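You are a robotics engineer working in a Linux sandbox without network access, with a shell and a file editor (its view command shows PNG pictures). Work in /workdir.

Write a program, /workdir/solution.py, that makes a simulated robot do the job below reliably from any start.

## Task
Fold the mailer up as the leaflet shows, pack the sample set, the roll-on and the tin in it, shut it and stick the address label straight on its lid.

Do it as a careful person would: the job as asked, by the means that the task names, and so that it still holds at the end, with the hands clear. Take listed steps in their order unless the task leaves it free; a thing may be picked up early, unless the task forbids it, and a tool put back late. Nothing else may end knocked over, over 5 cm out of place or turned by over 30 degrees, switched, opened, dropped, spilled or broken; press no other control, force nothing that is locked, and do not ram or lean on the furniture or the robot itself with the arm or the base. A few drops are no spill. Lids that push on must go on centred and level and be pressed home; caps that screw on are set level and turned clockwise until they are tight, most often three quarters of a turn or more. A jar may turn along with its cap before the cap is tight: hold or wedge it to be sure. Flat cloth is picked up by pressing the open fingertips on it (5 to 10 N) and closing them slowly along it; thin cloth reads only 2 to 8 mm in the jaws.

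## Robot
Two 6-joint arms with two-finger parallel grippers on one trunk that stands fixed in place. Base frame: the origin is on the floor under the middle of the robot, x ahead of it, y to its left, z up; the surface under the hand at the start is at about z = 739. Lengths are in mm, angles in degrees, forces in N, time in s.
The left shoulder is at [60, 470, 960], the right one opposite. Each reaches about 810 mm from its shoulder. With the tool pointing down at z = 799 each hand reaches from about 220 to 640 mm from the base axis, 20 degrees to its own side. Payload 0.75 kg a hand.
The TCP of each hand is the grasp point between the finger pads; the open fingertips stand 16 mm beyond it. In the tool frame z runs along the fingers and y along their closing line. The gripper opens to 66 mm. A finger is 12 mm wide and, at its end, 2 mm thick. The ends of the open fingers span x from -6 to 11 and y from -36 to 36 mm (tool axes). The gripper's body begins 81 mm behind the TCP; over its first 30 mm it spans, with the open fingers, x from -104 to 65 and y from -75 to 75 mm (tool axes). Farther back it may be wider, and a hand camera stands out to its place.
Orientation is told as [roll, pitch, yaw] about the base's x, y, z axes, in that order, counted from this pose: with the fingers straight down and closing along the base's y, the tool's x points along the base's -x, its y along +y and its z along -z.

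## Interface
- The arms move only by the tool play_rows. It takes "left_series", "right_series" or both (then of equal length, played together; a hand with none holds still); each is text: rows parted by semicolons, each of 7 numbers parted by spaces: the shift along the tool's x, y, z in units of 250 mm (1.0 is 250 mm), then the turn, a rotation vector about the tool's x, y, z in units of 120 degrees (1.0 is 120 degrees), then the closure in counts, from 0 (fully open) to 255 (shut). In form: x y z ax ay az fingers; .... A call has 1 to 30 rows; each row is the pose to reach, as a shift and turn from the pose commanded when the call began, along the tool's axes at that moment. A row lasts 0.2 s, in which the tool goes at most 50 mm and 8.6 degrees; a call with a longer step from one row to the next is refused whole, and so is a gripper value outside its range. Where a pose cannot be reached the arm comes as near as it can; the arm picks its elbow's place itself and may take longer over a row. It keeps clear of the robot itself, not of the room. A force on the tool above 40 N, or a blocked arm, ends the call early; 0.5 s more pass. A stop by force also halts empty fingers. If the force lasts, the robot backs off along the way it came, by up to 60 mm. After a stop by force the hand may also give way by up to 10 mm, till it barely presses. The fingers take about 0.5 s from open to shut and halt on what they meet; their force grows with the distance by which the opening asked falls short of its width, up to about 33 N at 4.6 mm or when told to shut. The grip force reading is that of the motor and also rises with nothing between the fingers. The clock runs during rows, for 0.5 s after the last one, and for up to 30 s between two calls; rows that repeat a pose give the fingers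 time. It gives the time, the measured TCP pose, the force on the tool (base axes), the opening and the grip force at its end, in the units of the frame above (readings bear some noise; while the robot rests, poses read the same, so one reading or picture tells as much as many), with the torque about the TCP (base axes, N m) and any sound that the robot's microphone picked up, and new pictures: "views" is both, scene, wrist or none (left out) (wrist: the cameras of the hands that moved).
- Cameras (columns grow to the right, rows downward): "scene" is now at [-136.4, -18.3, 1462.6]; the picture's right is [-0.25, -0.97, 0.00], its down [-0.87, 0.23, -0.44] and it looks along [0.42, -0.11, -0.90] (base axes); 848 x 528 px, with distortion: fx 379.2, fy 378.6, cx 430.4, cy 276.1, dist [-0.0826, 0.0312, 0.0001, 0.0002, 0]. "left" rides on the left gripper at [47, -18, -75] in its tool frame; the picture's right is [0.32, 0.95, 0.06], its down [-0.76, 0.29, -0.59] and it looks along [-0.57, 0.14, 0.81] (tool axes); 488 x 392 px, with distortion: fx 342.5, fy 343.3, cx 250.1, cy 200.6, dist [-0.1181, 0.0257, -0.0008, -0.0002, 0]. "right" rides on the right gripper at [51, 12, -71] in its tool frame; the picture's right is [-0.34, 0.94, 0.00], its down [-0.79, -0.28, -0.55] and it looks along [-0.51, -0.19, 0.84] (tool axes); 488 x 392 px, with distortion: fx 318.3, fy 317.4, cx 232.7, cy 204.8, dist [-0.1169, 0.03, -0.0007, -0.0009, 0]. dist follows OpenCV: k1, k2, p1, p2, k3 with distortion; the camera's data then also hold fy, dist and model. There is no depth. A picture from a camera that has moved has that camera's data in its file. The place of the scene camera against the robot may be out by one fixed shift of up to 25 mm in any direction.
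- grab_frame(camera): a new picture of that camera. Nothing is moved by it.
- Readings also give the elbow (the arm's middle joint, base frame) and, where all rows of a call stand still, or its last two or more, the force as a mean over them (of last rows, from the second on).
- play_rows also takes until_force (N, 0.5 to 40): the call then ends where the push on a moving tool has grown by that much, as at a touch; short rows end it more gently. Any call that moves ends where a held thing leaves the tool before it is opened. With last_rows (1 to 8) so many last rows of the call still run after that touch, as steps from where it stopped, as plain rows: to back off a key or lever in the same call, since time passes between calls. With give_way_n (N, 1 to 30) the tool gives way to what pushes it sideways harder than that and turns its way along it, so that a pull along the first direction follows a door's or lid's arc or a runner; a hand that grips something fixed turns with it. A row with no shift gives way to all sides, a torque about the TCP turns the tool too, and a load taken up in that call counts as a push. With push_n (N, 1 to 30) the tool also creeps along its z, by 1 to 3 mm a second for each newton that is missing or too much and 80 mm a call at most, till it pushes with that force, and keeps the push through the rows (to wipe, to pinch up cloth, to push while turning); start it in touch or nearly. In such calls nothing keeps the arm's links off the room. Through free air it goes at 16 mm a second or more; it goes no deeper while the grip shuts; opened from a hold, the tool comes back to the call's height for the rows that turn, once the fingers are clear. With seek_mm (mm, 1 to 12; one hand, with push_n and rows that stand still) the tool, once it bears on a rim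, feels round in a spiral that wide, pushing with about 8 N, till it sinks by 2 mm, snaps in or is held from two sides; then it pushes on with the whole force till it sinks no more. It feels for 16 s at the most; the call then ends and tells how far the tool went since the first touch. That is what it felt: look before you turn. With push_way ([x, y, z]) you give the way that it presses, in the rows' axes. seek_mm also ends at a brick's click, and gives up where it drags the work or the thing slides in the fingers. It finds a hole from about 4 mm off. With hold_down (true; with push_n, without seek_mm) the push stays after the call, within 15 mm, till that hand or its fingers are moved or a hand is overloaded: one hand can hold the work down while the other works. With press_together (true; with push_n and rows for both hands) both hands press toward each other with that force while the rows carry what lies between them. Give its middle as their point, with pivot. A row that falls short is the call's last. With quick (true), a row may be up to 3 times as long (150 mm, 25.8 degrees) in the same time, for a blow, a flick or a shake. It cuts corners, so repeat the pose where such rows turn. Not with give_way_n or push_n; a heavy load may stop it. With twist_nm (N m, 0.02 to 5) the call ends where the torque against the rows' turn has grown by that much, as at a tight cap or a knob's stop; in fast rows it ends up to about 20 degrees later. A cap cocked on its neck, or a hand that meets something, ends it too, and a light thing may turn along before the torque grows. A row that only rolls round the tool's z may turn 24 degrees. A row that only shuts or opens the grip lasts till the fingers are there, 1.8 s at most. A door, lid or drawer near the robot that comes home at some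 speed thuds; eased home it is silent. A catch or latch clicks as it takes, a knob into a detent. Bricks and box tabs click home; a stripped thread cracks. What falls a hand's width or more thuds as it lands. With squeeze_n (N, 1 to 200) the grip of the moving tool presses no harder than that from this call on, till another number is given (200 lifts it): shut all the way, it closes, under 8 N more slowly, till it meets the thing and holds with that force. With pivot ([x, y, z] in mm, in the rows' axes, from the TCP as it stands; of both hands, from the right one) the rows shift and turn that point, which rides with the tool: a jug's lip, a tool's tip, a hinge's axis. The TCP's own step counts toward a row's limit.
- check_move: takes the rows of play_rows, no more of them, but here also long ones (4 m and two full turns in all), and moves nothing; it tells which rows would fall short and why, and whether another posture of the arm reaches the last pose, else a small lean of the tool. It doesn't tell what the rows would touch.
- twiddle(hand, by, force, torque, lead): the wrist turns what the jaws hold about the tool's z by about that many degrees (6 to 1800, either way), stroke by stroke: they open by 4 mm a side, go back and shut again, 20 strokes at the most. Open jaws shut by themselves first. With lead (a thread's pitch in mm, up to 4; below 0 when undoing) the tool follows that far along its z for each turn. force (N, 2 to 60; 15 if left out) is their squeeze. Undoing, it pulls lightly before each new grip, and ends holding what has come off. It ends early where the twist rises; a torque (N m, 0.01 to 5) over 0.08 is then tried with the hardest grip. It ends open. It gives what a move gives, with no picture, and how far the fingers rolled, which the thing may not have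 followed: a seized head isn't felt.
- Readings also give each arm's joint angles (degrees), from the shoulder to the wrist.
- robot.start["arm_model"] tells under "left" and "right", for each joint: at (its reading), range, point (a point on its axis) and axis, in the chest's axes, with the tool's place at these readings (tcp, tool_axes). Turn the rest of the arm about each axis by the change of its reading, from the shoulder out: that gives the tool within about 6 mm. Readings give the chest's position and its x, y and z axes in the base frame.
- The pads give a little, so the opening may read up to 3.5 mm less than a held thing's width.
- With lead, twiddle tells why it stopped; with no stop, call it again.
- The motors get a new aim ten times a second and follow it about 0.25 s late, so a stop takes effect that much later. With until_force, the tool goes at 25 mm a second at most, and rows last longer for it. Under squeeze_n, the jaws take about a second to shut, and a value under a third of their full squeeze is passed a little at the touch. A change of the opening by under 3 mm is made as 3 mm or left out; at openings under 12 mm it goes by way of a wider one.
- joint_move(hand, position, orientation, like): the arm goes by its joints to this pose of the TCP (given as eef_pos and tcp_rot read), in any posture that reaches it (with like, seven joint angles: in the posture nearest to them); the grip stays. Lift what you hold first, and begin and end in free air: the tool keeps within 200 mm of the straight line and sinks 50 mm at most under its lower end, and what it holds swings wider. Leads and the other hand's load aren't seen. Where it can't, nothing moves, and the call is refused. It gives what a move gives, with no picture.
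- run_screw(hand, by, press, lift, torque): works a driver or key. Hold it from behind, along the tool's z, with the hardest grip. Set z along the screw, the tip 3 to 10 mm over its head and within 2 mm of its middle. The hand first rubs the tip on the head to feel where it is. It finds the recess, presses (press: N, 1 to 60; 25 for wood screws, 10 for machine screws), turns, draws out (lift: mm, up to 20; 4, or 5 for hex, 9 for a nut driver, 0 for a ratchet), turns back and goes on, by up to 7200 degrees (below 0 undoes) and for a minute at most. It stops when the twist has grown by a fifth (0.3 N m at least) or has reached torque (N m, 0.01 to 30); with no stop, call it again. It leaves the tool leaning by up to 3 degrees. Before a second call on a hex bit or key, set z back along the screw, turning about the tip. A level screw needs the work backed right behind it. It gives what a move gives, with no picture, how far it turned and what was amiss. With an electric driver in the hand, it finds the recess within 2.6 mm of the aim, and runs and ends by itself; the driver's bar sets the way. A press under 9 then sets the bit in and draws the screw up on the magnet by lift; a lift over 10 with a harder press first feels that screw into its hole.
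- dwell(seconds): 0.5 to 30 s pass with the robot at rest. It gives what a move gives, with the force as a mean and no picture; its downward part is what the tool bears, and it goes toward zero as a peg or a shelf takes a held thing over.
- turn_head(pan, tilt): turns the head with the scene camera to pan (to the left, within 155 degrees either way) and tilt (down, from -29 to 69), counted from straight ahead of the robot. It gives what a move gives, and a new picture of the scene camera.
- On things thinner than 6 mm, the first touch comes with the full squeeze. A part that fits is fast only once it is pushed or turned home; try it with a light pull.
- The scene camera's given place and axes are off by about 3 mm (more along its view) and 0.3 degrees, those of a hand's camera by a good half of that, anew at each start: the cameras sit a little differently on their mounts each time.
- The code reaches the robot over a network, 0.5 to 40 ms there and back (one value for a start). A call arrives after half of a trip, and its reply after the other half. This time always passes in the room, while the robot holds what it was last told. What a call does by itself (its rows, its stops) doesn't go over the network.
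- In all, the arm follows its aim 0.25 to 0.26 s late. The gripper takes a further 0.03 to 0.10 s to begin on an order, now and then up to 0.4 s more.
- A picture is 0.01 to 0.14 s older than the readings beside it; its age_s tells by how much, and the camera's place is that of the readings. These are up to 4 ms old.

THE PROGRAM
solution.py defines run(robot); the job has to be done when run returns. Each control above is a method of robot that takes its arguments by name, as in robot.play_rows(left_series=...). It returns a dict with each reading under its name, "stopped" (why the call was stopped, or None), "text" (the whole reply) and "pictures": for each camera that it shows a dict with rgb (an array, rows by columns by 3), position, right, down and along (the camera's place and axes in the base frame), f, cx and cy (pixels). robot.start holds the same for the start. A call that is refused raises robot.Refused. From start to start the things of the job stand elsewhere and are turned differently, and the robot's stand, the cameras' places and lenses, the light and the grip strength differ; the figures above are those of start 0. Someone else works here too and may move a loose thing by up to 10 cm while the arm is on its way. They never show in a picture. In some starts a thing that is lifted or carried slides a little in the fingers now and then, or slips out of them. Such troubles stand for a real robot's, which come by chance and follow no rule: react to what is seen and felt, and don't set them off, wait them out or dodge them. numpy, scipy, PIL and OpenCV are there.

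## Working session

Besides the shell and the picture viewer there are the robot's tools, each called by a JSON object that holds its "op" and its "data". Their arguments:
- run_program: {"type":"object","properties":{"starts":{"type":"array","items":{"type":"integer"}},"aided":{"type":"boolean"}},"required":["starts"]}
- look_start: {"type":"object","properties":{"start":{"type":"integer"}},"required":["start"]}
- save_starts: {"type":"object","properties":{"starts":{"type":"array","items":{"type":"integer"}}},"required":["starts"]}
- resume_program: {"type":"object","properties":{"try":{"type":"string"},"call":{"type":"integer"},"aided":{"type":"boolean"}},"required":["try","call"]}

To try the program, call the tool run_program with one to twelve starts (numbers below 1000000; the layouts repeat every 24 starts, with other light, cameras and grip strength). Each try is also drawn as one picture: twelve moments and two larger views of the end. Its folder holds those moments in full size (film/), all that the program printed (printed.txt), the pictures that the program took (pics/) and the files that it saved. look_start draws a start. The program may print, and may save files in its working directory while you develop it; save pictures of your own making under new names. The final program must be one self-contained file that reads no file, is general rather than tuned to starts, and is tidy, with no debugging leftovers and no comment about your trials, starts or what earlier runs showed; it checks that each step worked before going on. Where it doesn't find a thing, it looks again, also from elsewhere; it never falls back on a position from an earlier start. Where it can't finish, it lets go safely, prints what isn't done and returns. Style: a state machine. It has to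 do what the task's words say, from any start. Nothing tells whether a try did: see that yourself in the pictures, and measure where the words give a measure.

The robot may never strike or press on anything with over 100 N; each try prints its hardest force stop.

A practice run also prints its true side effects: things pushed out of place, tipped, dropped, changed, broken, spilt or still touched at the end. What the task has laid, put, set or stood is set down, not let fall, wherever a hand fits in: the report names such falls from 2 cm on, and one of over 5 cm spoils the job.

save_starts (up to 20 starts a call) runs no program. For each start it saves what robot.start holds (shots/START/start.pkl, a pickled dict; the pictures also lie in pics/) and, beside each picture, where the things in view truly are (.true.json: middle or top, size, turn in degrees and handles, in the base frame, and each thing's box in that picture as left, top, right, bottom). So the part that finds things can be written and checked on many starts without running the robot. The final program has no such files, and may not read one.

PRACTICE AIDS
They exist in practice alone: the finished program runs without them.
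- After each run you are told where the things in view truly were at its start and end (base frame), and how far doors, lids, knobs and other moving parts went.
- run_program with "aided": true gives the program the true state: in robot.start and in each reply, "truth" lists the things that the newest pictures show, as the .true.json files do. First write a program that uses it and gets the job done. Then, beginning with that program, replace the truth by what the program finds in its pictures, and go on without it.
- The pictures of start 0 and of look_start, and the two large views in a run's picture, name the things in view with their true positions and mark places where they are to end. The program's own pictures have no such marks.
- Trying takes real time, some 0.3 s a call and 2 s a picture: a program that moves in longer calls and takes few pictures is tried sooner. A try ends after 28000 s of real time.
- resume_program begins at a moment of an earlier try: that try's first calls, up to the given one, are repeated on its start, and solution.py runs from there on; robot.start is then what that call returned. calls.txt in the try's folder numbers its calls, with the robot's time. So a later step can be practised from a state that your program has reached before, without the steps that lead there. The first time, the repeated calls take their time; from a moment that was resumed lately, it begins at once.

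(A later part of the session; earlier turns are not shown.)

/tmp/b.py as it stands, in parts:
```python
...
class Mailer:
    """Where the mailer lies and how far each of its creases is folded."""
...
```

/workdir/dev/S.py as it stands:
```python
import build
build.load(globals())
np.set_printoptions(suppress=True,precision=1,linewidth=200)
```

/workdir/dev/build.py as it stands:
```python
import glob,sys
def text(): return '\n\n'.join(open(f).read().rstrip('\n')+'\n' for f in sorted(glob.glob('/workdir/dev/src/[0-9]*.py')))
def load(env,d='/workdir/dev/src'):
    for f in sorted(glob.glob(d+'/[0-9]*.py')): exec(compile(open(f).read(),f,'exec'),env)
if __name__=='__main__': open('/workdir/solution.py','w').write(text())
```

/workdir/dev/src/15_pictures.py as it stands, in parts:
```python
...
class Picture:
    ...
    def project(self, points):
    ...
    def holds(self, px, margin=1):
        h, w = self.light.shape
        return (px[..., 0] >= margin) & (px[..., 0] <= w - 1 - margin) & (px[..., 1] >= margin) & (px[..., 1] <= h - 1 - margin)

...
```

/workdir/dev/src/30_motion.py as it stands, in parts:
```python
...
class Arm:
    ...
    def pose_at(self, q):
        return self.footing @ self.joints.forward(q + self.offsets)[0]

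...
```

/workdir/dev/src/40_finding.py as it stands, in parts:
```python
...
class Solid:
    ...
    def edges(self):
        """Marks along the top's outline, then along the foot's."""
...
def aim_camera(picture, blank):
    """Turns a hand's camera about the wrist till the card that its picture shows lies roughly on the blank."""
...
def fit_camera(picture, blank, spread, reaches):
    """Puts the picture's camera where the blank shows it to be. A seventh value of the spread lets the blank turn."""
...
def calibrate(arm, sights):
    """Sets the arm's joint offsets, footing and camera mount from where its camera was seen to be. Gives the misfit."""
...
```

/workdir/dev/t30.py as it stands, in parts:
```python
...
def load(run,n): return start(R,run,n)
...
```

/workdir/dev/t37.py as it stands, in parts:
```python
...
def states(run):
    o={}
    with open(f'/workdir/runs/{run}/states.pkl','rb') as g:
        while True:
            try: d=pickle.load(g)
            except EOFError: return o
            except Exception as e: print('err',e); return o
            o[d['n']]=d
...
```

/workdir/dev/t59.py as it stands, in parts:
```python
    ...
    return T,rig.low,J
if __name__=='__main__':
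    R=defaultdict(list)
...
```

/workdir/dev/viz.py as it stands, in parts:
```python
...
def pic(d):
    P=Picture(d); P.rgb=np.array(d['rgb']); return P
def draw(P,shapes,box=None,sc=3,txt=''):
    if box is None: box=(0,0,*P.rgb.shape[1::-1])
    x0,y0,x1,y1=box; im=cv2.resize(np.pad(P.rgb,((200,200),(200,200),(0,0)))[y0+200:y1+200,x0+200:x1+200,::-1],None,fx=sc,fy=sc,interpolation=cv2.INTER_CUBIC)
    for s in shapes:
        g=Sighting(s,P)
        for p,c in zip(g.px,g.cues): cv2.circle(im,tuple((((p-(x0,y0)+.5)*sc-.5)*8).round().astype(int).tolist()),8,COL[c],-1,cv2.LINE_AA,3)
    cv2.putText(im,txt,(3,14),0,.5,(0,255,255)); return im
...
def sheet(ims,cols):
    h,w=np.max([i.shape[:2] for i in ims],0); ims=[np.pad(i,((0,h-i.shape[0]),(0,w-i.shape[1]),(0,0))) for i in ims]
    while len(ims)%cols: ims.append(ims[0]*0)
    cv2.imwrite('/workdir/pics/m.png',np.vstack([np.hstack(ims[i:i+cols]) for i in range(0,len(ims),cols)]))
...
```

```bash
cd /workdir/dev; cat src/30_motion.py; cat viz.py; cat exp.py; cat ed.py; ls ../runs/087_start101 | head -50
```

```text
# ---------------------------------------------------------------- moving the arms

class Trouble(Exception):
    """A step did not work."""


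class Refusal(Trouble):
    """The robot would not take a call."""


def check(condition, complaint):
    if not condition:
        raise Trouble(complaint)


Hold = Enum("Hold", "PRESS FRONT_WALL BACK_WALL GOODS LABEL")
# Low and high corners of the gripper's rail, motor, two cameras and wrist, in the tool's axes.
HAND_BOXES = (((-22, -75, -97), (17, 75, -73)), ((-36, -50, -97), (0, 50, -85)), ((-117, -23, -135), (10, 23, -95)),
              ((38, -28, -95), (68, 28, -70)), ((-30, -30, -220), (30, 30, -135)))
HAND_BODY = np.concatenate([list(itertools.product(*map(steps, low, high, [14] * 3))) for low, high in HAND_BOXES])


def hand_points(opening):
    """Points all over the hand, in the tool's axes."""
    return np.concatenate([HAND_BODY, [(x * (6 + 0.35 * back), y * (opening / 2 + 2 + 0.35 * back), FINGERTIP - back)
                                       for x in (-1, 0, 1) for y in (-1, 1) for back in range(0, 70, 11)]])


@dataclass
class Way:
    """A pose of the TCP, with the opening of the jaws and the force that the tool is to exert there."""

    pose: np.ndarray
    opening: float = 0.0
    push: np.ndarray = field(default_factory=lambda: np.zeros(3))

    def carried(self, T):
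        return Way(T @ self.pose, self.opening, T[:3, :3] @ self.push)

    def shifted(self, shift):
        return Way(pose(shift) @ self.pose, self.opening)

    def raised(self, height):
        return self.shifted((0, 0, height))

    def withdrawn(self, distance):
        return self.shifted(-distance * self.pose[:3, 2])

    def opened(self, opening):
        return replace(self, opening=opening)

    def pushing(self, force):
        return replace(self, push=np.array(force, float))

    def toward(self, other, t):
        return Way(blend(self.pose, other.pose, t), self.opening + (other.opening - self.opening) * t,
                   self.push + (other.push - self.push) * t)


def attitude(spin=0.0, lean=0.0, toward=0.0):
    """Tool axes: pointing down, spun about the upright, the wrist then leant toward a compass heading."""
    return turn((-sin(toward), cos(toward), 0), lean) @ turn("z", spin) @ TOOL_DOWN


def fingertip_at(point, axes, opening=0.0, finger=0):
    """The way that puts the end of one finger's pad (-1, +1), or the middle between them (0), on a point."""
    return Way(pose(point, axes) @ pose((0, -finger * opening / 2, -FINGERTIP)), opening)


class Arm:
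    """One arm. Aims are true poses over the table; commands lead them by the sag and friction of the joints."""

    SAG = vec(0, 0.28, 0.1, 0, 0, 0)
    SAG_PER_LEVER = vec(0, 3.15, 2.45, 3.0, 1.6, 0)
    FRICTION = vec(0.32, 0.02, 0.36, 0.3, 0.2, 0.35)
    FRICTION_PER_LEVER = vec(0, 1.8, 0.75, 0, 0, 0)
    GIVE = vec(0.8, 0.2, 0.28, 0.7, 1.0, 5.0)

    def __init__(self, start, side):
        self.side = side
        self.joints = Kinematics(start, side)
        self.footing = pose((0, 0, -ROUGH_TABLE_HEIGHT))
        self.offsets = np.zeros(6)
        self.shoulder = self.joints.points[0, :2]
        self.hold = None
        self.read(start)
        self.camera = inverse(self.reading) @ Picture(start["pictures"][side]).T
        self.command = self.reading
        self.aim = Way(self.pose, self.opening)

    def read(self, reply):
        self.reading = read_pose(reply, self.side)
        self.q = self.joints.solve(self.reading, np.array(reply[self.side + "_joint angles"])[self.joints.used])[0]
        self.force = np.array(reply[self.side + "_force"])
        self.opening = reply[self.side + "_opening"]

    def pose_at(self, q):
        return self.footing @ self.joints.forward(q + self.offsets)[0]

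    @property
    def pose(self):
        return self.pose_at(self.q)

    @property
    def holding(self):
        """The command that keeps the arm where it is, as after a stop."""
        return self.joints.forward(self.q + self.lead(self.q, np.zeros(3))[0])[0]

    @property
    def lag(self):
        return self.pose[:3, 3] - self.aim.pose[:3, 3]

    def angles_for(self, T, near):
        q, miss = self.joints.solve(inverse(self.footing) @ T, near + self.offsets)
        return q - self.offsets, miss

    def lead(self, q, push):
        """How far the command has to lead each joint to stand at q, and how much more to move it."""
        tool, points, axes = self.joints.forward(q)
        speeds = np.cross(axes, tool[:3, 3] - points) / 1000
        wrist = np.cross(axes, points[4] - points)[:, 2] / 1000 * (np.arange(6) < 3)
        lever = (wrist + speeds[:, 2]) / 2
        return (self.SAG + self.SAG_PER_LEVER * lever + self.GIVE * (speeds @ push),
                self.FRICTION + self.FRICTION_PER_LEVER * np.abs(lever))

    def commands(self, ways):
        q = self.q
        lead, friction = self.lead(q, self.aim.push)
        sense = np.clip((self.joints.solve(self.command, q)[0] - lead - q) / friction, -1, 1)
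        before = self.angles_for(self.aim.pose, q)[0] + lead
        commands = []
        for way in ways:
            q, miss = self.angles_for(way.pose, q)
            if miss > 2:
                raise Trouble(f"the {self.side} arm does not reach {way.pose[:3, 3].round()}")
            lead, friction = self.lead(q, way.push)
            sense = np.clip(sense + (q + lead - before) / 0.12, -1, 1)
            before = q + lead
            low, high = self.joints.range.T
            commands.append(self.joints.forward(np.clip(before + friction * sense, low + 1, high - 1))[0])
        return commands

    def room(self, q, ways):
        """How far (degrees, up to 20) the joints stay from their limits when they follow these ways from q."""
        room, (low, high) = 20.0, self.joints.range.T
        for way in in_rows({self.side: ways}, {self.side: ways[0]}, 400, 20)[self.side]:
            previous, (q, miss) = q, self.angles_for(way.pose, q)
            room = min(room, (q - low).min() - miss, (high - q).min() - miss, 80 - np.abs(q - previous).max(), 20 - 20 * miss)
            if room < 0:
                break
        return room

    def postures(self, ways):
        """Joint angles at the first of these ways from which all of them can be followed, each with its room."""
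        for wrist in ((0, 50, 0), (0, 50, 120), (0, 50, -120), (0, -40, 0), (0, -40, 120), (0, -40, -120)):
            q = self.angles_for(ways[0].pose, vec(45, 35, 85, *wrist))[0]
            room = self.room(q, ways)
            if room > 1:
                yield q, room

    def can_follow(self, ways):
        return any(room > 2.5 for _, room in self.postures(ways))

    def ease(self, ways):
        """The room that the best posture leaves the joints along these ways, as far as it matters."""
        return min(6, max((room for _, room in self.postures(ways)), default=0))

    def posture_for(self, ways):
        postures = list(self.postures(ways))
        check(postures, f"the {self.side} arm has no posture for {ways[-1].pose[:3, 3].round()}")
        return max(postures, key=lambda posture: posture[1] - np.abs(posture[0] - self.q).max() / 40)[0]

    def keeps_wrist_bent(self, ways):
        """Whether the wrist stays well off straight along these ways; there it would have to whirl round."""
        q = self.posture_for(ways)
        for way in in_rows({self.side: ways}, {self.side: ways[0]}, 50)[self.side]:
            q = self.angles_for(way.pose, q)[0]
            if abs(q[4] + self.offsets[4]) < 10:
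                return False
        return True


def in_rows(paths, starts, speed, swing=6.5):
    """Cuts the paths of one or both hands, way by way in step, into rows of 0.2 s."""
    rows = {side: [] for side in paths}
    last = dict(starts)
    for i in range(max(map(len, paths.values()))):
        goal = {side: path[min(i, len(path) - 1)] for side, path in paths.items()}
        count = 1
        for side in paths:
            distance, angle = gap(last[side].pose, goal[side].pose)
            count = max(count, math.ceil(distance / (0.2 * speed) - 0.01), math.ceil(angle / swing - 0.01))
        for side in paths:
            rows[side] += [last[side].toward(goal[side], (k + 1) / count) for k in range(count)]
        last = goal
    return rows


def shortfall(reply):
    """What a reply tells of rows that were out of reach by more than a little."""
    text = " ".join(f"{key}: {value}" for key, value in reply.items() if "out of reach" in key)
    misses = np.array(re.findall(r"short by ([\d.]+) mm and ([\d.]+) degrees", text), float)
    return "" if misses.size and np.all(misses < (6, 3)) else text


class Rig:
    """Both arms, and the calls that move them."""

    def __init__(self, robot):
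        self.robot = robot
        self.arms = {side: Arm(robot.start, side) for side in SIDES}
        self.reply = robot.start
        self.clicks = 0

    def call(self, control, **arguments):
        try:
            self.reply = getattr(self.robot, control)(**arguments)
        except self.robot.Refused as refusal:
            raise Refusal(f"{control} was refused: {refusal}") from None
        self.clicks += str(self.reply.get("heard")).count("click")
        for side, arm in self.arms.items():
            if side + "_eef_pos" in self.reply:
                arm.read(self.reply)
        return self.reply

    def wait(self, seconds):
        self.call("dwell", seconds=seconds)

    def move(self, side, *ways, speed=160, **options):
        self.move_both({side: ways}, speed, **options)

    def move_both(self, paths, speed=160, **options):
        aims = in_rows(paths, {side: self.arms[side].aim for side in paths}, speed)
        rows = {side: [Way(T, way.opening) for T, way in zip(self.arms[side].commands(ways), ways)] for side, ways in aims.items()}
        while all(rows.values()):
            rows = in_rows(rows, {side: Way(self.arms[side].command, self.arms[side].aim.opening) for side in paths}, 240, 8.4)
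            done = self.play({side: ways[:30] for side, ways in rows.items()}, options)
            rows = {side: ways[done:] for side, ways in rows.items()}
        for side, ways in aims.items():
            self.arms[side].aim = ways[-1]

    def play(self, rows, options):
        """Plays rows of commands and tells how many were played; card sliding out of the jaws only interrupts them."""
        series = {}
        for side, ways in rows.items():
            lines = []
            for way in ways:
                step = inverse(self.arms[side].command) @ way.pose
                numbers = np.r_[step[:3, 3] / 250, rotvec(step[:3, :3]) / 120]
                closure = round(255 * (1 - np.clip(way.opening / FULL_OPENING, 0, 1)))
                lines.append(" ".join(f"{number:.6f}" for number in numbers) + f" {closure}")
            series[side + "_series"] = ";".join(lines)
        reply = self.call("play_rows", **series, **options)
        stopped = reply["stopped"] or shortfall(reply)
        row = re.search(r"stopped in row (\d+)", stopped)
        done = min(int(row[1]), len(lines)) if row else len(lines)
        for side, ways in rows.items():
            arm = self.arms[side]
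            arm.command = arm.holding if stopped else ways[-1].pose
            arm.aim = Way(arm.pose, ways[done - 1].opening)
        if reply["stopped"]:
            self.press_again(SIDES.keys() - rows.keys())
        if stopped and ("left the tool" not in stopped or any(self.arms[side].hold == Hold.GOODS for side in rows)):
            raise Trouble(f"the move was stopped: {stopped}")
        return done

    def press_again(self, sides):
        """A stop also slackens an arm that was at rest, which then has to take up its push anew."""
        for side in sides:
            arm = self.arms[side]
            arm.command = arm.holding
            if arm.aim.push.any():
                self.move(side, arm.aim)

    def swing(self, side, ways):
        """Goes through free air to the first of these ways, in a posture that suits all of them."""
        arm = self.arms[side]
        start, goal = arm.q, arm.posture_for(ways)
        try:
            self.move_joints(side, goal)
        except Refusal:
            for share in (0.2, 0.4, 0.6, 0.8):
                with suppress(Refusal):
                    self.move_joints(side, start + share * (goal - start))
            self.move_joints(side, goal)
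        arm.aim = Way(ways[0].pose, arm.aim.opening)

    def move_joints(self, side, q):
        arm = self.arms[side]
        q = np.clip(q + arm.lead(q, np.zeros(3))[0], *(arm.joints.range + (1, -1)).T)
        command = arm.joints.forward(q)[0]
        like = np.zeros(7)
        like[arm.joints.used] = q
        orientation = Rotation.from_matrix(command[:3, :3] @ TOOL_DOWN).as_euler("xyz", degrees=True)
        reply = self.call("joint_move", hand=side, position=command[:3, 3].tolist(), orientation=orientation.tolist(),
                          like=like.tolist())
        arm.command = arm.holding if reply["stopped"] else command
        arm.aim = Way(arm.pose, arm.aim.opening)
        if reply["stopped"]:
            self.press_again([OTHER[side]])
            raise Trouble(f"the move was stopped: {reply['stopped']}")
from S import *
import pickle,json,glob
COL={1:(0,255,0),2:(0,255,255),3:(255,128,0),4:(255,0,255),5:(0,0,255),6:(0,0,255),7:(0,255,255),8:(0,255,0),9:(0,255,0)}
def pic(d):
    P=Picture(d); P.rgb=np.array(d['rgb']); return P
def draw(P,shapes,box=None,sc=3,txt=''):
    if box is None: box=(0,0,*P.rgb.shape[1::-1])
    x0,y0,x1,y1=box; im=cv2.resize(np.pad(P.rgb,((200,200),(200,200),(0,0)))[y0+200:y1+200,x0+200:x1+200,::-1],None,fx=sc,fy=sc,interpolation=cv2.INTER_CUBIC)
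    for s in shapes:
        g=Sighting(s,P)
        for p,c in zip(g.px,g.cues): cv2.circle(im,tuple((((p-(x0,y0)+.5)*sc-.5)*8).round().astype(int).tolist()),8,COL[c],-1,cv2.LINE_AA,3)
    cv2.putText(im,txt,(3,14),0,.5,(0,255,255)); return im
def around(P,pt,w,h):
    c=P.project(np.array(pt,float)).round().astype(int); return (c[0]-w//2,c[1]-h//2,c[0]+w//2,c[1]+h//2)
def sheet(ims,cols):
    h,w=np.max([i.shape[:2] for i in ims],0); ims=[np.pad(i,((0,h-i.shape[0]),(0,w-i.shape[1]),(0,0))) for i in ims]
    while len(ims)%cols: ims.append(ims[0]*0)
    cv2.imwrite('/workdir/pics/m.png',np.vstack([np.hstack(ims[i:i+cols]) for i in range(0,len(ims),cols)]))
def true_mailer(truth,tz):
    m=truth['mailer']; return Mailer(spot(*m['centre'][:2],m['yaw']+90)).folded({n[7:]:t['now'] for n,t in truth.items() if 'now' in t and n[7:] in PANELS})
def kload(run,n,cam='scene'):
    d=pickle.load(open(glob.glob('/workdir/runs/%03d_*/k_%03d_%s.pkl'%(run,n,cam))[0],'rb')); return pic(d['pic']),d
def shot(k):
    st=pickle.load(open(f'/workdir/shots/{k}/start.pkl','rb')); tr={t['name']:t for t in json.load(open(f'/workdir/shots/{k}/pics/000_scene.true.json'))['things']}
    return st,tr,tr['mailer']['centre'][2]-1.5
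SHOTS=list(range(36))
def K(run,name):
    d=pickle.load(open(glob.glob('/workdir/runs/%s*/k_%s*'%(run,name.replace('k_','').replace('.pkl','')))[0],'rb')); p=dict(d['pic']); p['rgb']=cv2.imdecode(p['rgb'],1); P=pic(p); P.T=d['T']; P.d=d; return P
def observations(run):
    out=[]
    with open(glob.glob('/workdir/runs/%s*/obs.pkl'%run)[0],'rb') as g:
        while True:
            try: out.append(dict(pickle.load(g),run=run))
            except EOFError: return out
def OB(run,n):
    o=next(o for o in observations(run) if o['n']==n); return load_obs(o)
def load_obs(o):
    prior=Mailer(*o['prior']); T=Mailer(*o['true']); T=Mailer(spot(*T.place[:2,3],heading(T.place[:3,0])),{n:T.folds[n] if n in o['fresh'] else prior.folds[n] for n in PANELS})
    return [K(o['run'],i) for i in o['ids']],prior,T,o
def view(P,M,txt='',w=400):
    if P.d['cam']=='scene': return draw(P,[M],around(P,apply(M.place,(20,0,50)),240,192),w/240,txt)
    return draw(P,[M],sc=w/488,txt=txt)
import S; TEyes.cheat=False
rig,J=start(robot); rig.quiet=True; e=J.eyes
for side in SIDES: e.clear_view(side)
e.find_blank()
pickle.dump(dict(arms=rig.arms,place=e.mailer.place,scene=e.scene),open('cal_in.pkl','wb'))
for side in SIDES: e.sight_blank(side)
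# helper: replace a def (function or method) in a source file by name, or append to the last class
import re,textwrap
def put(path,src):
    path='/workdir/dev/src/'+path; s=open(path).read()
    for m in re.finditer(r'(?ms)^( *)def (\w+)\(.*?(?=^\1def |\Z)',src):
        ind,name,new=m.group(1),m.group(2),m.group(0).rstrip()+'\n'
        o=re.search(r'(?m)^%sdef %s\(.*\n(?:(?:%s .*)?\n)*'%(ind,name,ind),s)
        if o: old=o.group(0); s=s[:o.start()]+new+old[len(old.rstrip())+1:]+s[o.end():]
        else: s=s.rstrip()+('\n\n' if ind else '\n\n\n')+new
    open(path,'w').write(s)
def drop(path,*names):
    path='/workdir/dev/src/'+path; s=open(path).read()
    for n in names:
        s,k=re.subn(r'(?m)^( *)def %s\(.*\n(?:(?:\1 .*)?\n)*'%n,'',s); assert k==1,n
    open(path,'w').write(s)
def sub(path,*pairs):
    path='/workdir/dev/src/'+path; s=open(path).read()
    for a,b in zip(pairs[::2],pairs[1::2]): assert a in s,a; s=s.replace(a,b)
    open(path,'w').write(s)
built.py
cal_in.pkl
calls.txt
exp.py
film
film.png
k_004_scene.pkl
k_007_left.pkl
k_010_left.pkl
k_013_left.pkl
k_016_left.pkl
k_019_left.pkl
k_022_left.pkl
k_025_left.pkl
k_028_left.pkl
k_033_left.pkl
k_036_left.pkl
k_041_left.pkl
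k_046_right.pkl
k_049_right.pkl
k_052_right.pkl
k_055_right.pkl
k_058_right.pkl
k_062_right.pkl
k_065_right.pkl
k_070_right.pkl
k_073_right.pkl
k_078_right.pkl
out.txt
pics
printed.txt
solution.py
states.pkl
```

```bash
cd /workdir/dev; cat harness.py | head -120; cat S.py; nproc
```

```text
# tracing and truth stand-ins (development only)
from S import *
import sys, pickle, time
def short(n): return ''.join(w[0] for w in n.split()) if ' ' in n else n
def showp(P): return '(%.0f %.0f y%.0f'%(*P[:2,3],round(heading(P[:3,0]))+0.)+(' t%.0f)'%np.degrees(np.arccos(P[2,2])) if P[2,2]<.9996 else ')')
def show(M): return showp(M.place)+' '+' '.join('%s:%.0f'%(short(n),a) for n,a in M.folds.items() if abs(a)>1.5)
def iv(v): return ','.join('%.0f'%x for x in np.round(v)+0.)
def caller(skip=('30_motion','harness')):
    f=sys._getframe(1)
    while f.f_back and (any(s in f.f_code.co_filename for s in skip) or f.f_code.co_name in('each','<lambda>','<listcomp>','<dictcomp>','approach','leave','prepare')): f=f.f_back
    return '%s:%d'%(f.f_code.co_name,f.f_lineno)
class TRig(Rig):
    def __init__(s,robot):
        s.n=0; s.truth={}; s.tz=None; s.last={}; s.quiet=False; s.local=type(robot).__name__=='Fake'; s.W=np.eye(4); super().__init__(robot); s.note(robot.start)
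    def note(s,r):
        for t in r.get('truth',[]): s.truth[t['name']]=dict(t,n=s.n)
        if s.tz is None and 'mailer' in s.truth: s.tz=s.truth['mailer']['centre'][2]-1.5
    def real(s):
        if s.local: return s.robot.mailer()
        m=s.truth['mailer']; M=Mailer(s.W@pose(vec(*m['centre'])-(0,0,s.tz+1.5),turn('z',m['yaw']+90)@turn('x',m['tilt'])))
        for n,t in s.truth.items():
            if 'now' in t and n[7:] in PANELS: M.folds[n[7:]]=t['now']
        return M
    keep=None; was={}
    def call(s,c,**a):
        if not s.local:
            with open('states.pkl','ab') as g: pickle.dump(dict(n=s.n,arms=s.arms,truth=s.truth,tz=s.tz,W=s.W,clicks=s.clicks,keep=s.keep() if s.keep else None),g)
        try: r=super().call(c,**a)
        except Refusal as e: print('\n   REFUSED',caller(),str(e)[:200],end=''); raise
        s.n+=1; s.note(r); s.t=r.get("time_s",getattr(s,"t",0))
        if s.quiet and not r.get('stopped') or c=='grab_frame' or c=='dwell' and a['seconds']<1 and not r.get('heard'): return r
        o='  %d %.0fs %s'%(s.n,r.get('time_s',0),caller()); M=s.real() if s.local or 'mailer' in s.truth else None
        if M is not None:
            now={'place':showp(M.place),**{short(n):'%s:%.0f'%(short(n),round(v)+0.) for n,v in M.folds.items()}}
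            for n in (*GOODS,'address label'):
                if n in s.truth: t=s.truth[n]; now[n]='%s(%s y%.0f t%.0f)'%(n[:4],iv(apply(s.W,t['centre'])-(0,0,s.tz)),t['yaw'],t['tilt'])
            o+=' '+' '.join(v for k,v in now.items() if s.last.get(k,k+':0')!=v); s.last=now
        if s.local: o+=' | '+' '.join('%s=%.0f'%kv for kv in s.robot.touch.items() if kv[1]>.05 and not abs(kv[1]-s.was.get(kv[0],0))<.35*kv[1]); s.was=dict(s.robot.touch); o=o+' '+r['text']; s.robot.touch={}
        else:
            ex={k:r[k] for k in r if not k.startswith(('left_','right_','chest','head','time','text','truth','pictures','stops','stopped')) and 'allow a turn' not in k}
            if ex: o+=' '+str(ex)
        if r.get('stopped'): o+=' (left tool)' if 'left the tool' in r['stopped'] else ' STOPPED '+r['stopped'][:90]
        if c=='joint_move': o+=' q '+iv(s.arms[a['hand']].q)
        print('\n'+o,end=''); return r
    split=0; after=None
    def move_both(s,paths,*a,**k):
        n=max(map(len,paths.values()))
        if s.split and n>s.split+1:
            for i in range(0,n,s.split):
                s.move_both({h:p[i:i+s.split] or p[-1:] for h,p in paths.items()},*a,**k)
                if s.after: s.after(list(paths)[0])
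            return
        try: super().move_both(paths,*a,**k)
        finally:
            if not s.quiet:
                for h in paths: arm=s.arms[h]; print(' [%s lag %s F %s o%.0f]'%(h[0].upper(),iv(arm.lag),iv(arm.force),arm.opening),end='')
def flatten(M): return M.moved(spot(*M.place[:2,3],heading(M.place[:3,0])))
class TEyes(Eyes):
    cheat=True
    def picture(s,camera):
        P=super().picture(camera); r=s.rig; d=dict(r.reply['pictures'][camera]); d['rgb']=cv2.imencode('.png',d['rgb'])[1]; P.id='k_%03d_%s.pkl'%(r.n,camera)
        pickle.dump(dict(pic=d,T=P.T,cam=camera,truth=dict(r.truth),W=r.W,tz=r.tz,by=caller(('30_motion','harness','50_eyes')),mailer=(s.mailer.place,s.mailer.folds),arms={h:dict(pose=a.pose,q=a.q,opening=a.opening,points=apply(a.footing,a.joints.forward(a.q+a.offsets)[1])) for h,a in r.arms.items()}),open(P.id,'wb'))
        s.ids=getattr(s,'ids',[])+[P.id]; return P
    def calibrate_arms(s):
        s.rig.quiet=True
        try: super().calibrate_arms()
        finally: s.rig.quiet=False
    def sight_blank(s,side):
        r=super().sight_blank(side); print('\n# sights',side,len(r),end=''); s.gauge=True; return r
    def observe(s,side=None,*loose):
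        r=s.rig; prior=s.mailer; s.ids=[]; n0=r.n
        if getattr(s,'gauge',0) and 'mailer' in r.truth: r.W=np.eye(4); r.W=pose((*(prior.place-r.real().place)[:2,3],0)); s.gauge=False; print('\n# gauge',iv(r.W[:2,3]),end='')
        t=time.process_time()
        try: M=super().observe(side,*loose)
        finally:
            T=r.real() if 'mailer' in r.truth else None; fresh=[n for n in PANELS if r.truth.get('mailer '+n,{}).get('n',-1)>n0]; by=caller(('30_motion','harness','50_eyes'))
            with open('obs.pkl','ab') as g: pickle.dump(dict(n=r.n,by=by,ids=s.ids,prior=(prior.place,prior.folds),loose=loose,true=T and (T.place,T.folds),fresh=fresh),g)
        o='\n# %d %s'%(r.n,by)
        if T:
            d=inverse(T.place)@M.place; o+=' '+showp(T.place)+' '+' '.join('%s:%.0f'%(short(n),T.folds[n]) for n in PANELS if n in loose or n in fresh and abs(T.folds[n]-prior.folds[n])>4)
            o+=' ERR '+iv([*d[:2,3],heading(d[:3,0])])+' '+' '.join('%s%+.0f'%(short(n),M.folds[n]-T.folds[n]) for n in fresh if abs(M.folds[n]-T.folds[n])>5)
            if s.cheat: s.mailer=flatten(T).folded({n:prior.folds[n] for n in PANELS if n not in fresh})
        else: o+=' '+showp(M.place)+' '+' '.join('%s:%.0f'%(short(n),M.folds[n]) for n in PANELS if n in loose or abs(M.folds[n]-prior.folds[n])>4)
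        print(o,end=''); return s.mailer
    def tell(s,f,solid,what):
        r=s.rig; n=next((n for n,g in GOODS.items() if (g.rim,g.foot,g.round)==(solid.rim,solid.foot,solid.round)),'address label'); o='\n# %s %s '%(what,n)
        if f: o+=showp(f.place)
        if f and n in r.truth: t=r.truth[n]; o+=' ERR '+iv([*(f.place[:2,3]-apply(r.W,t['centre'])[:2]),0 if f.round else wrap(heading(f.place[:3,0])-t['yaw']-90*(n not in GOODS),180)])
        print(o,end=''); return f
    def search_near(s,solid,picture,reach): return s.tell(super().search_near(solid,picture,reach),solid,picture.id[2:-4])
    def seek(s,name,solid,*a): return s.tell(super().seek(name,solid,*a),solid,'seek')
class LocalEyes(Eyes):
    def picture(s,c): return type('P',(),dict(T=np.eye(4)))
    def observe(s,*a): s.mailer=flatten(s.rig.real()); return s.mailer
    def seek(s,name,solid,*a):
        b=s.rig.robot.d.body(name); return replace(solid,place=spot(*b.xpos[:2]*1000,heading(b.xmat.reshape(3,3)[:,0])))
    def search_near(s,solid,*a): return s.seek(next(n for n,g in GOODS.items() if g.rim==solid.rim),solid)
class TJob(Job):
    until=None
    def step(s):
        if s.state.name==s.until: s.state=State.DONE; return
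        s.rig.keep=lambda:dict(eyes={k:v for k,v in s.eyes.__dict__.items() if k!='rig'},state=s.state.name,job={k:v for k,v in s.__dict__.items() if k not in('rig','eyes','state','failures','visits','until') and not isinstance(v,Hands)})
        print('\n## %d %.0fs %s '%(s.rig.n,getattr(s.rig,"t",0),s.state.name),end=''); super().step()
    def let_go(s,*a): print('#! recover',end=''); super().let_go(*a)
def start(robot,run=None,n=None):
    if run is None: rig=TRig(robot); return rig,TJob(rig,TEyes(rig))
    with open(f'/workdir/runs/{run}/states.pkl','rb') as g:
        while True:
            d=pickle.load(g)
            if d['n']==n: break
    rig=TRig.__new__(TRig); k=d.pop('keep'); rig.__dict__.update(d,robot=robot,reply=robot.start,last={},quiet=False,local=False); rig.note(robot.start)
    e=TEyes(rig); e.__dict__.update(k['eyes']); J=TJob(rig,e); J.__dict__.update(k['job']); J.state=State[k['state']]; return rig,J
def local(k=0,items=None,**kw):
    import sim,viz
    st,tr,tz=viz.shot(k); L=spot(*tr['address label']['centre'][:2],tr['address label']['yaw']+90); FD=L@spot(43,0)
    its=[(n,(items or {}).get(n[:1],(*tr[n]['centre'][:2],tr[n]['yaw'])),tr[n]['size']) for n in GOODS]
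    f=sim.Fake(**{'place':(*tr['mailer']['centre'][:2],tr['mailer']['yaw']+90),'feeder':(*FD[:2,3],heading(FD[:3,0])),'items':its,**kw}); rig=TRig(f)
    for a in rig.arms.values(): a.aim=Way(a.pose,66)
    e=LocalEyes(rig); e.observe(); e.label=replace(LABEL,place=L); e.table_edge,e.leaflet=pickle.load(open('lines.pkl','rb'))[k]
    e.goods={n:e.seek(n,replace(g,size=vec(*tr[n]['size'][:2]))) for n,g in GOODS.items()}
import build
build.load(globals())
np.set_printoptions(suppress=True,precision=1,linewidth=200)
2
```

```bash
cd /workdir/dev; cat > t68.py <<'EOF'
# calibration on saved pictures, optionally with a synthetic gain.  usage: t68.py 101:right[:gain] ...
from viz import *
import sys,copy,os
from multiprocessing import Pool
def pics(k,side,gain=1):
    out=[]
    for f in sorted(glob.glob(f'/workdir/runs/08[78]_start{k}/k_*_{side}.pkl')):
        d=pickle.load(open(f,'rb')); p=dict(d['pic']); p['rgb']=np.clip(cv2.imdecode(p['rgb'],1)*np.array(gain,float),0,255).astype(np.uint8); P=pic(p); P.T=d['T']; P.d=d; P.q=d['arms'][side]['q']; out.append(P)
    return out
def one(arg):
    k,side,*g=arg.split(':'); gain=eval(g[0]) if g else 1
    c=pickle.load(open(glob.glob(f'/workdir/runs/08[78]_start{k}/cal_in.pkl')[0],'rb')); arm=c['arms'][side]; M=Mailer(c['place']); sights=[]; sup=[]; Ps=pics(k,side,gain)
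    for P in Ps:
        aim_camera(P,M)
        for reaches in ((20,14,10,6),(5,4,3)): fit=fit_camera(P,M,[20,20,20,4,4,4],reaches)
        sup.append(fit.support)
        if fit.support>.45: sights.append((P.q,P.T,fit.information))
    mis=calibrate(arm,sights) if sights else 9
    err=[np.abs(P.project(M.edges()[0])-proj(P,arm.pose_at(P.q)@arm.camera,M))[P.holds(P.project(M.edges()[0]))].mean() for P in Ps]
    return arg,sup,len(sights),mis,err,arm,Ps,M
def proj(P,T,M):
    Q=copy.copy(P); Q.T=T; return Q.project(M.edges()[0])
if __name__=='__main__':
    with Pool(2) as p: R=p.map(one,sys.argv[1:])
    for arg,sup,n,mis,err,arm,Ps,M in R:
        print(arg,n,'mis %.2f'%mis,'sup',' '.join('%.2f'%s for s in sup),'| px',' '.join('%.0f'%e for e in err),'| tcp',arm.pose_at(Ps[1].q)[:3,3])
    sheet([draw(P,[M],sc=.75,txt='%.2f'%s) for P,s in zip(Ps,sup)],4)
EOF
time python3 t68.py 101:left 101:right 102:left 235:right 287:left 307:left
```

```text
101:left 11 mis 0.47 sup 0.65 0.70 0.64 0.78 0.77 0.64 0.61 0.61 0.62 0.65 0.56 | px 0 0 0 0 0 0 0 1 0 0 0 | tcp [366.5 182.6 136.3]
101:right 4 mis 0.37 sup 0.74 0.65 0.79 0.23 0.13 0.12 0.67 0.12 0.11 0.25 | px 0 0 0 38 40 29 0 16 48 1 | tcp [476.3 -34.8 138.8]
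102:left 10 mis 0.35 sup 0.73 0.70 0.67 0.71 0.64 0.52 0.63 0.59 0.66 0.63 | px 0 0 0 0 0 0 0 0 0 1 | tcp [398.3 113.4 169.2]
235:right 10 mis 0.52 sup 0.65 0.05 0.78 0.68 0.70 0.70 0.75 0.69 0.56 0.69 0.66 | px 0 80 0 0 0 0 0 0 0 0 0 | tcp [ 399.2 -278.   149. ]
287:left 10 mis 0.46 sup 0.73 0.83 0.68 0.74 0.72 0.73 0.67 0.62 0.63 0.21 0.69 | px 0 0 0 0 0 0 0 0 0 11 0 | tcp [408.9 139.9 138.7]
307:left 0 mis 9.00 sup 0.17 0.04 0.15 0.04 0.08 0.19 | px 10 26 77 53 60 67 | tcp [418.8  78.  159.7]
real	0m12.536s
user	0m20.723s
sys	0m1.291s
```

```bash
cd /workdir/dev; python3 t68.py 101:right
```

```text
101:right 4 mis 0.37 sup 0.74 0.65 0.79 0.23 0.13 0.12 0.67 0.12 0.11 0.25 | px 0 0 0 38 40 29 0 16 48 1 | tcp [476.3 -34.8 138.8]
```

View /workdir/pics/m.png

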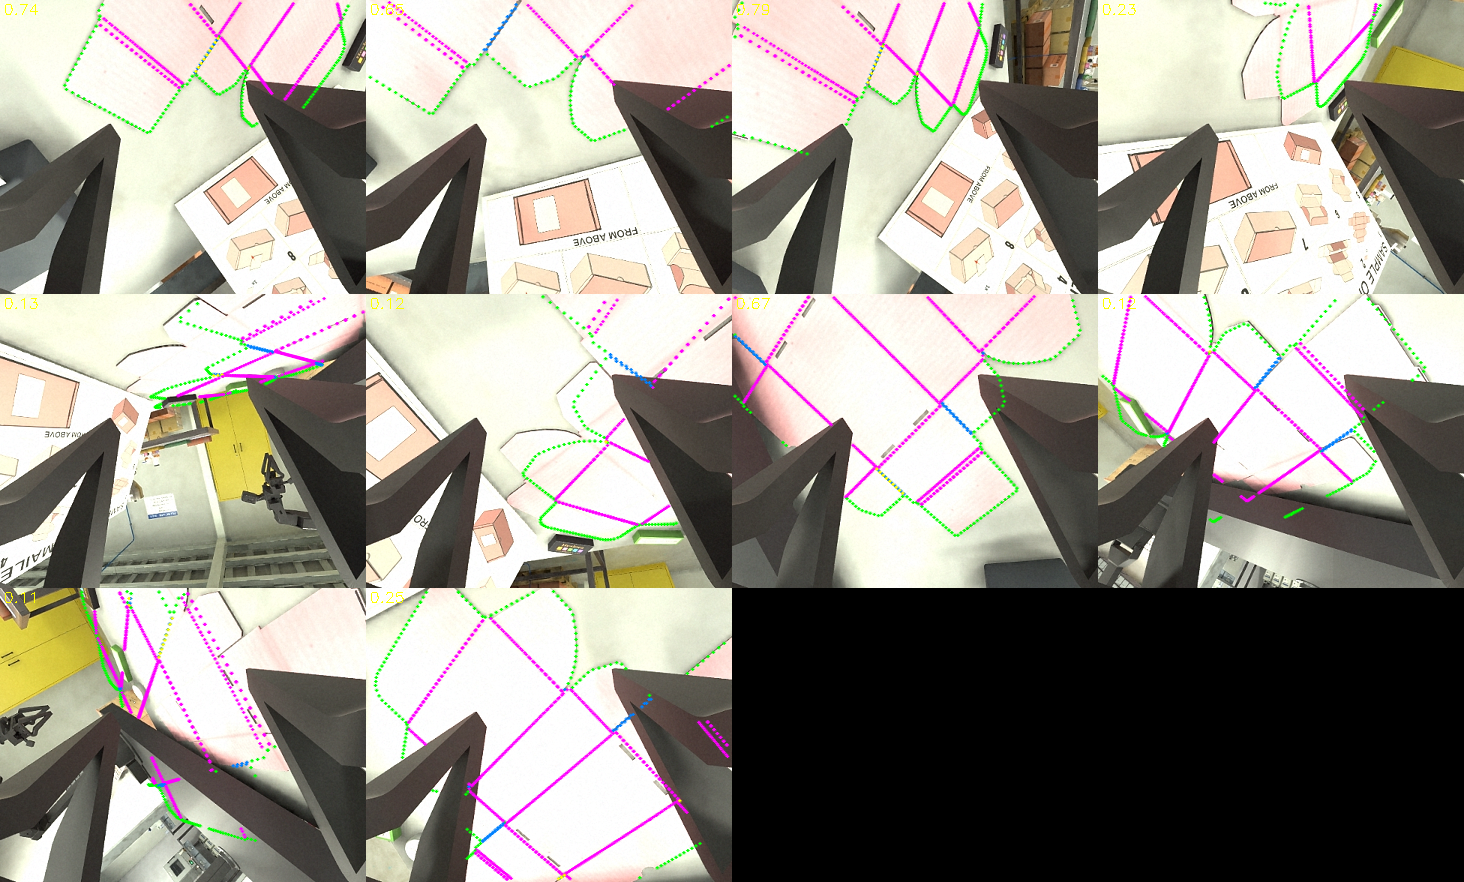

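```bash
cd /workdir/dev; python3 t68.py 307:left; python3 - <<'EOF'
import pickle,numpy as np
e=pickle.load(open('expo.pkl','rb')); print(type(e), len(e)); print(list(e.items())[:2] if isinstance(e,dict) else e[:2])
EOF
cat t63.py
```

```text
307:left 0 mis 9.00 sup 0.17 0.04 0.15 0.04 0.08 0.19 | px 10 26 77 53 60 67 | tcp [418.8  78.  159.7]
<class 'dict'> 156
[(0, {'scene': (array([220., 165., 162.]), np.float64(144.0), np.float64(0.003946451543739279), np.float64(104.62312913927006)), 'left': (array([0., 0., 0.]), np.float64(157.0), np.float64(0.0041872281699565075), np.float64(113.85990820508532)), 'right': (array([194., 143., 138.]), np.float64(146.0), np.float64(0.0), np.float64(119.24863213728115))}), (1, {'scene': (array([193., 154., 165.]), np.float64(166.0), np.float64(0.0016326293596340767), np.float64(115.51688315942444)), 'left': (array([169., 132., 142.]), np.float64(156.0), np.float64(0.0), np.float64(112.31292168506747)), 'right': (array([231., 167., 176.]), np.float64(185.0), np.float64(0.04745525259284041), np.float64(153.35119221869076))})]
# exposure survey: card and table colour per camera in the start pictures
from harness import *
import viz,os
out={}
for k in sorted(map(int,os.listdir('../shots'))):
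    st,tr,tz=viz.shot(k); M=viz.true_mailer(tr,tz); g=Grid((100,-500),(700,400),6); pts=g.points()[cv2.erode(g.cover(M.corners()),np.ones((9,9)))>0]; o={}
    assert all(abs(tr[n]['tilt'])<3 for n in GOODS if n in tr),k
    for cam in ('scene','left','right'):
        P=viz.pic(st['pictures'][cam]); P.T=pose((0,0,-tz))@P.T; px=P.project(pts); px=px[P.holds(px,3)]; px=px[P.at(P.blocked,px)==0].round().astype(int)
        o[cam]=(np.median(P.rgb[px[:,1],px[:,0]],0) if len(px)>60 else vec(0,0,0), np.percentile(P.rgb[...,1],80), np.mean(P.rgb.max(2)>250), P.rgb.mean())
    out[k]=o
pickle.dump(out,open('expo.pkl','wb'))
ks=sorted(out,key=lambda k:-out[k]['scene'][0][1])
for k in ks[:26]+ks[60:62]+ks[-8:]: print(k,k%24,*('%s card %s p80 %.0f clip %.2f mean %.0f|'%(c[0],iv(v[0]),*v[1:]) for c,v in out[k].items()))
print(len(ks))
```

View /workdir/pics/m.png

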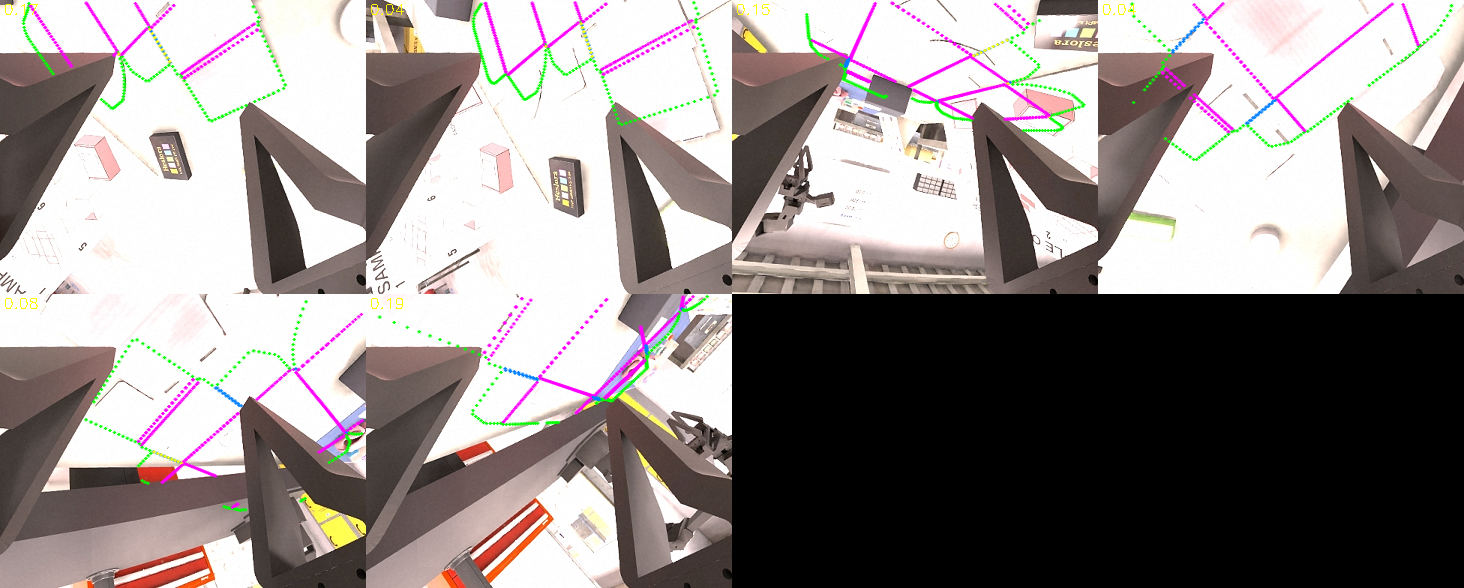

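```bash
cd /workdir/dev; cat > t69.py <<'EOF'
# builds calset.pkl: per (run, side): arm before calibration, blank place, views (q, picture data, given T)
from harness import *
import glob,os
out={}
for run in sorted(glob.glob('../runs/079_*')+glob.glob('../runs/066_*')+glob.glob('../runs/087_*')+glob.glob('../runs/088_*')):
    k=os.path.basename(run).split('start')[1]
    if os.path.exists(run+'/cal_in.pkl'): c=pickle.load(open(run+'/cal_in.pkl','rb')); arms,place=c['arms'],c['place']
    else:
        with open(run+'/states.pkl','rb') as g: arms=pickle.load(g)['arms']
        place=None
    for side in SIDES:
        views=[]
        for f in sorted(glob.glob(f'{run}/k_0*_{side}.pkl')):
            d=pickle.load(open(f,'rb'))
            if not d['by'].startswith(('measure','<module>')): continue
            if 'q' not in d['arms'][side]: continue
            if place is None: place=d['mailer'][0]
            if np.abs(d['mailer'][0]-place).max()>1e-6: continue
            views.append((d['arms'][side]['q'],d['pic'],d['T']))
        if views: out[os.path.basename(run)[1:3]+'_'+k+side[0]]=(arms[side],place,views)
print({k:len(v[2]) for k,v in out.items()})
pickle.dump(out,open('calset.pkl','wb'))
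EOF
python3 t69.py; python3 - <<'EOF'
import pickle,numpy as np
e=pickle.load(open('/workdir/dev/expo.pkl','rb'))
for c in ('scene','left','right'): print(c,np.percentile([v[c][1] for v in e.values()],[0,5,25,50,75,90,95,98,100]))
for k in (101,102,235,287,307,84,86,88,90,94,95): 
    if k in e: print(k,[(c,e[k][c][1]) for c in e[k]])
EOF
```

```text
{'66_35l': 10, '66_35r': 11, '66_48l': 11, '66_48r': 11, '66_49l': 11, '66_49r': 11, '66_51l': 10, '66_51r': 11, '66_54l': 10, '66_54r': 11, '66_59l': 11, '66_59r': 11, '79_84l': 11, '79_84r': 11, '79_86l': 11, '79_86r': 11, '79_88l': 11, '79_88r': 11, '79_90l': 9, '79_90r': 11, '79_94l': 10, '79_94r': 11, '79_95l': 11, '79_95r': 11, '87_101l': 11, '87_101r': 10, '87_102l': 10, '87_102r': 11, '87_235l': 6, '87_235r': 11, '87_287l': 11, '87_287r': 11, '87_307l': 6, '87_307r': 11}
scene [124.   134.75 147.   159.   171.25 183.   192.25 199.8  212.  ]
left [124.   137.5  155.75 169.   188.   198.5  213.5  228.7  255.  ]
right [116.   146.   158.   172.   186.   200.   209.25 219.6  254.  ]
101 [('scene', np.float64(167.0)), ('left', np.float64(200.0)), ('right', np.float64(254.0))]
102 [('scene', np.float64(159.0)), ('left', np.float64(254.0)), ('right', np.float64(186.0))]
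235 [('scene', np.float64(176.0)), ('left', np.float64(179.0)), ('right', np.float64(245.0))]
287 [('scene', np.float64(201.0)), ('left', np.float64(255.0)), ('right', np.float64(209.0))]
307 [('scene', np.float64(147.0)), ('left', np.float64(255.0)), ('right', np.float64(181.0))]
```

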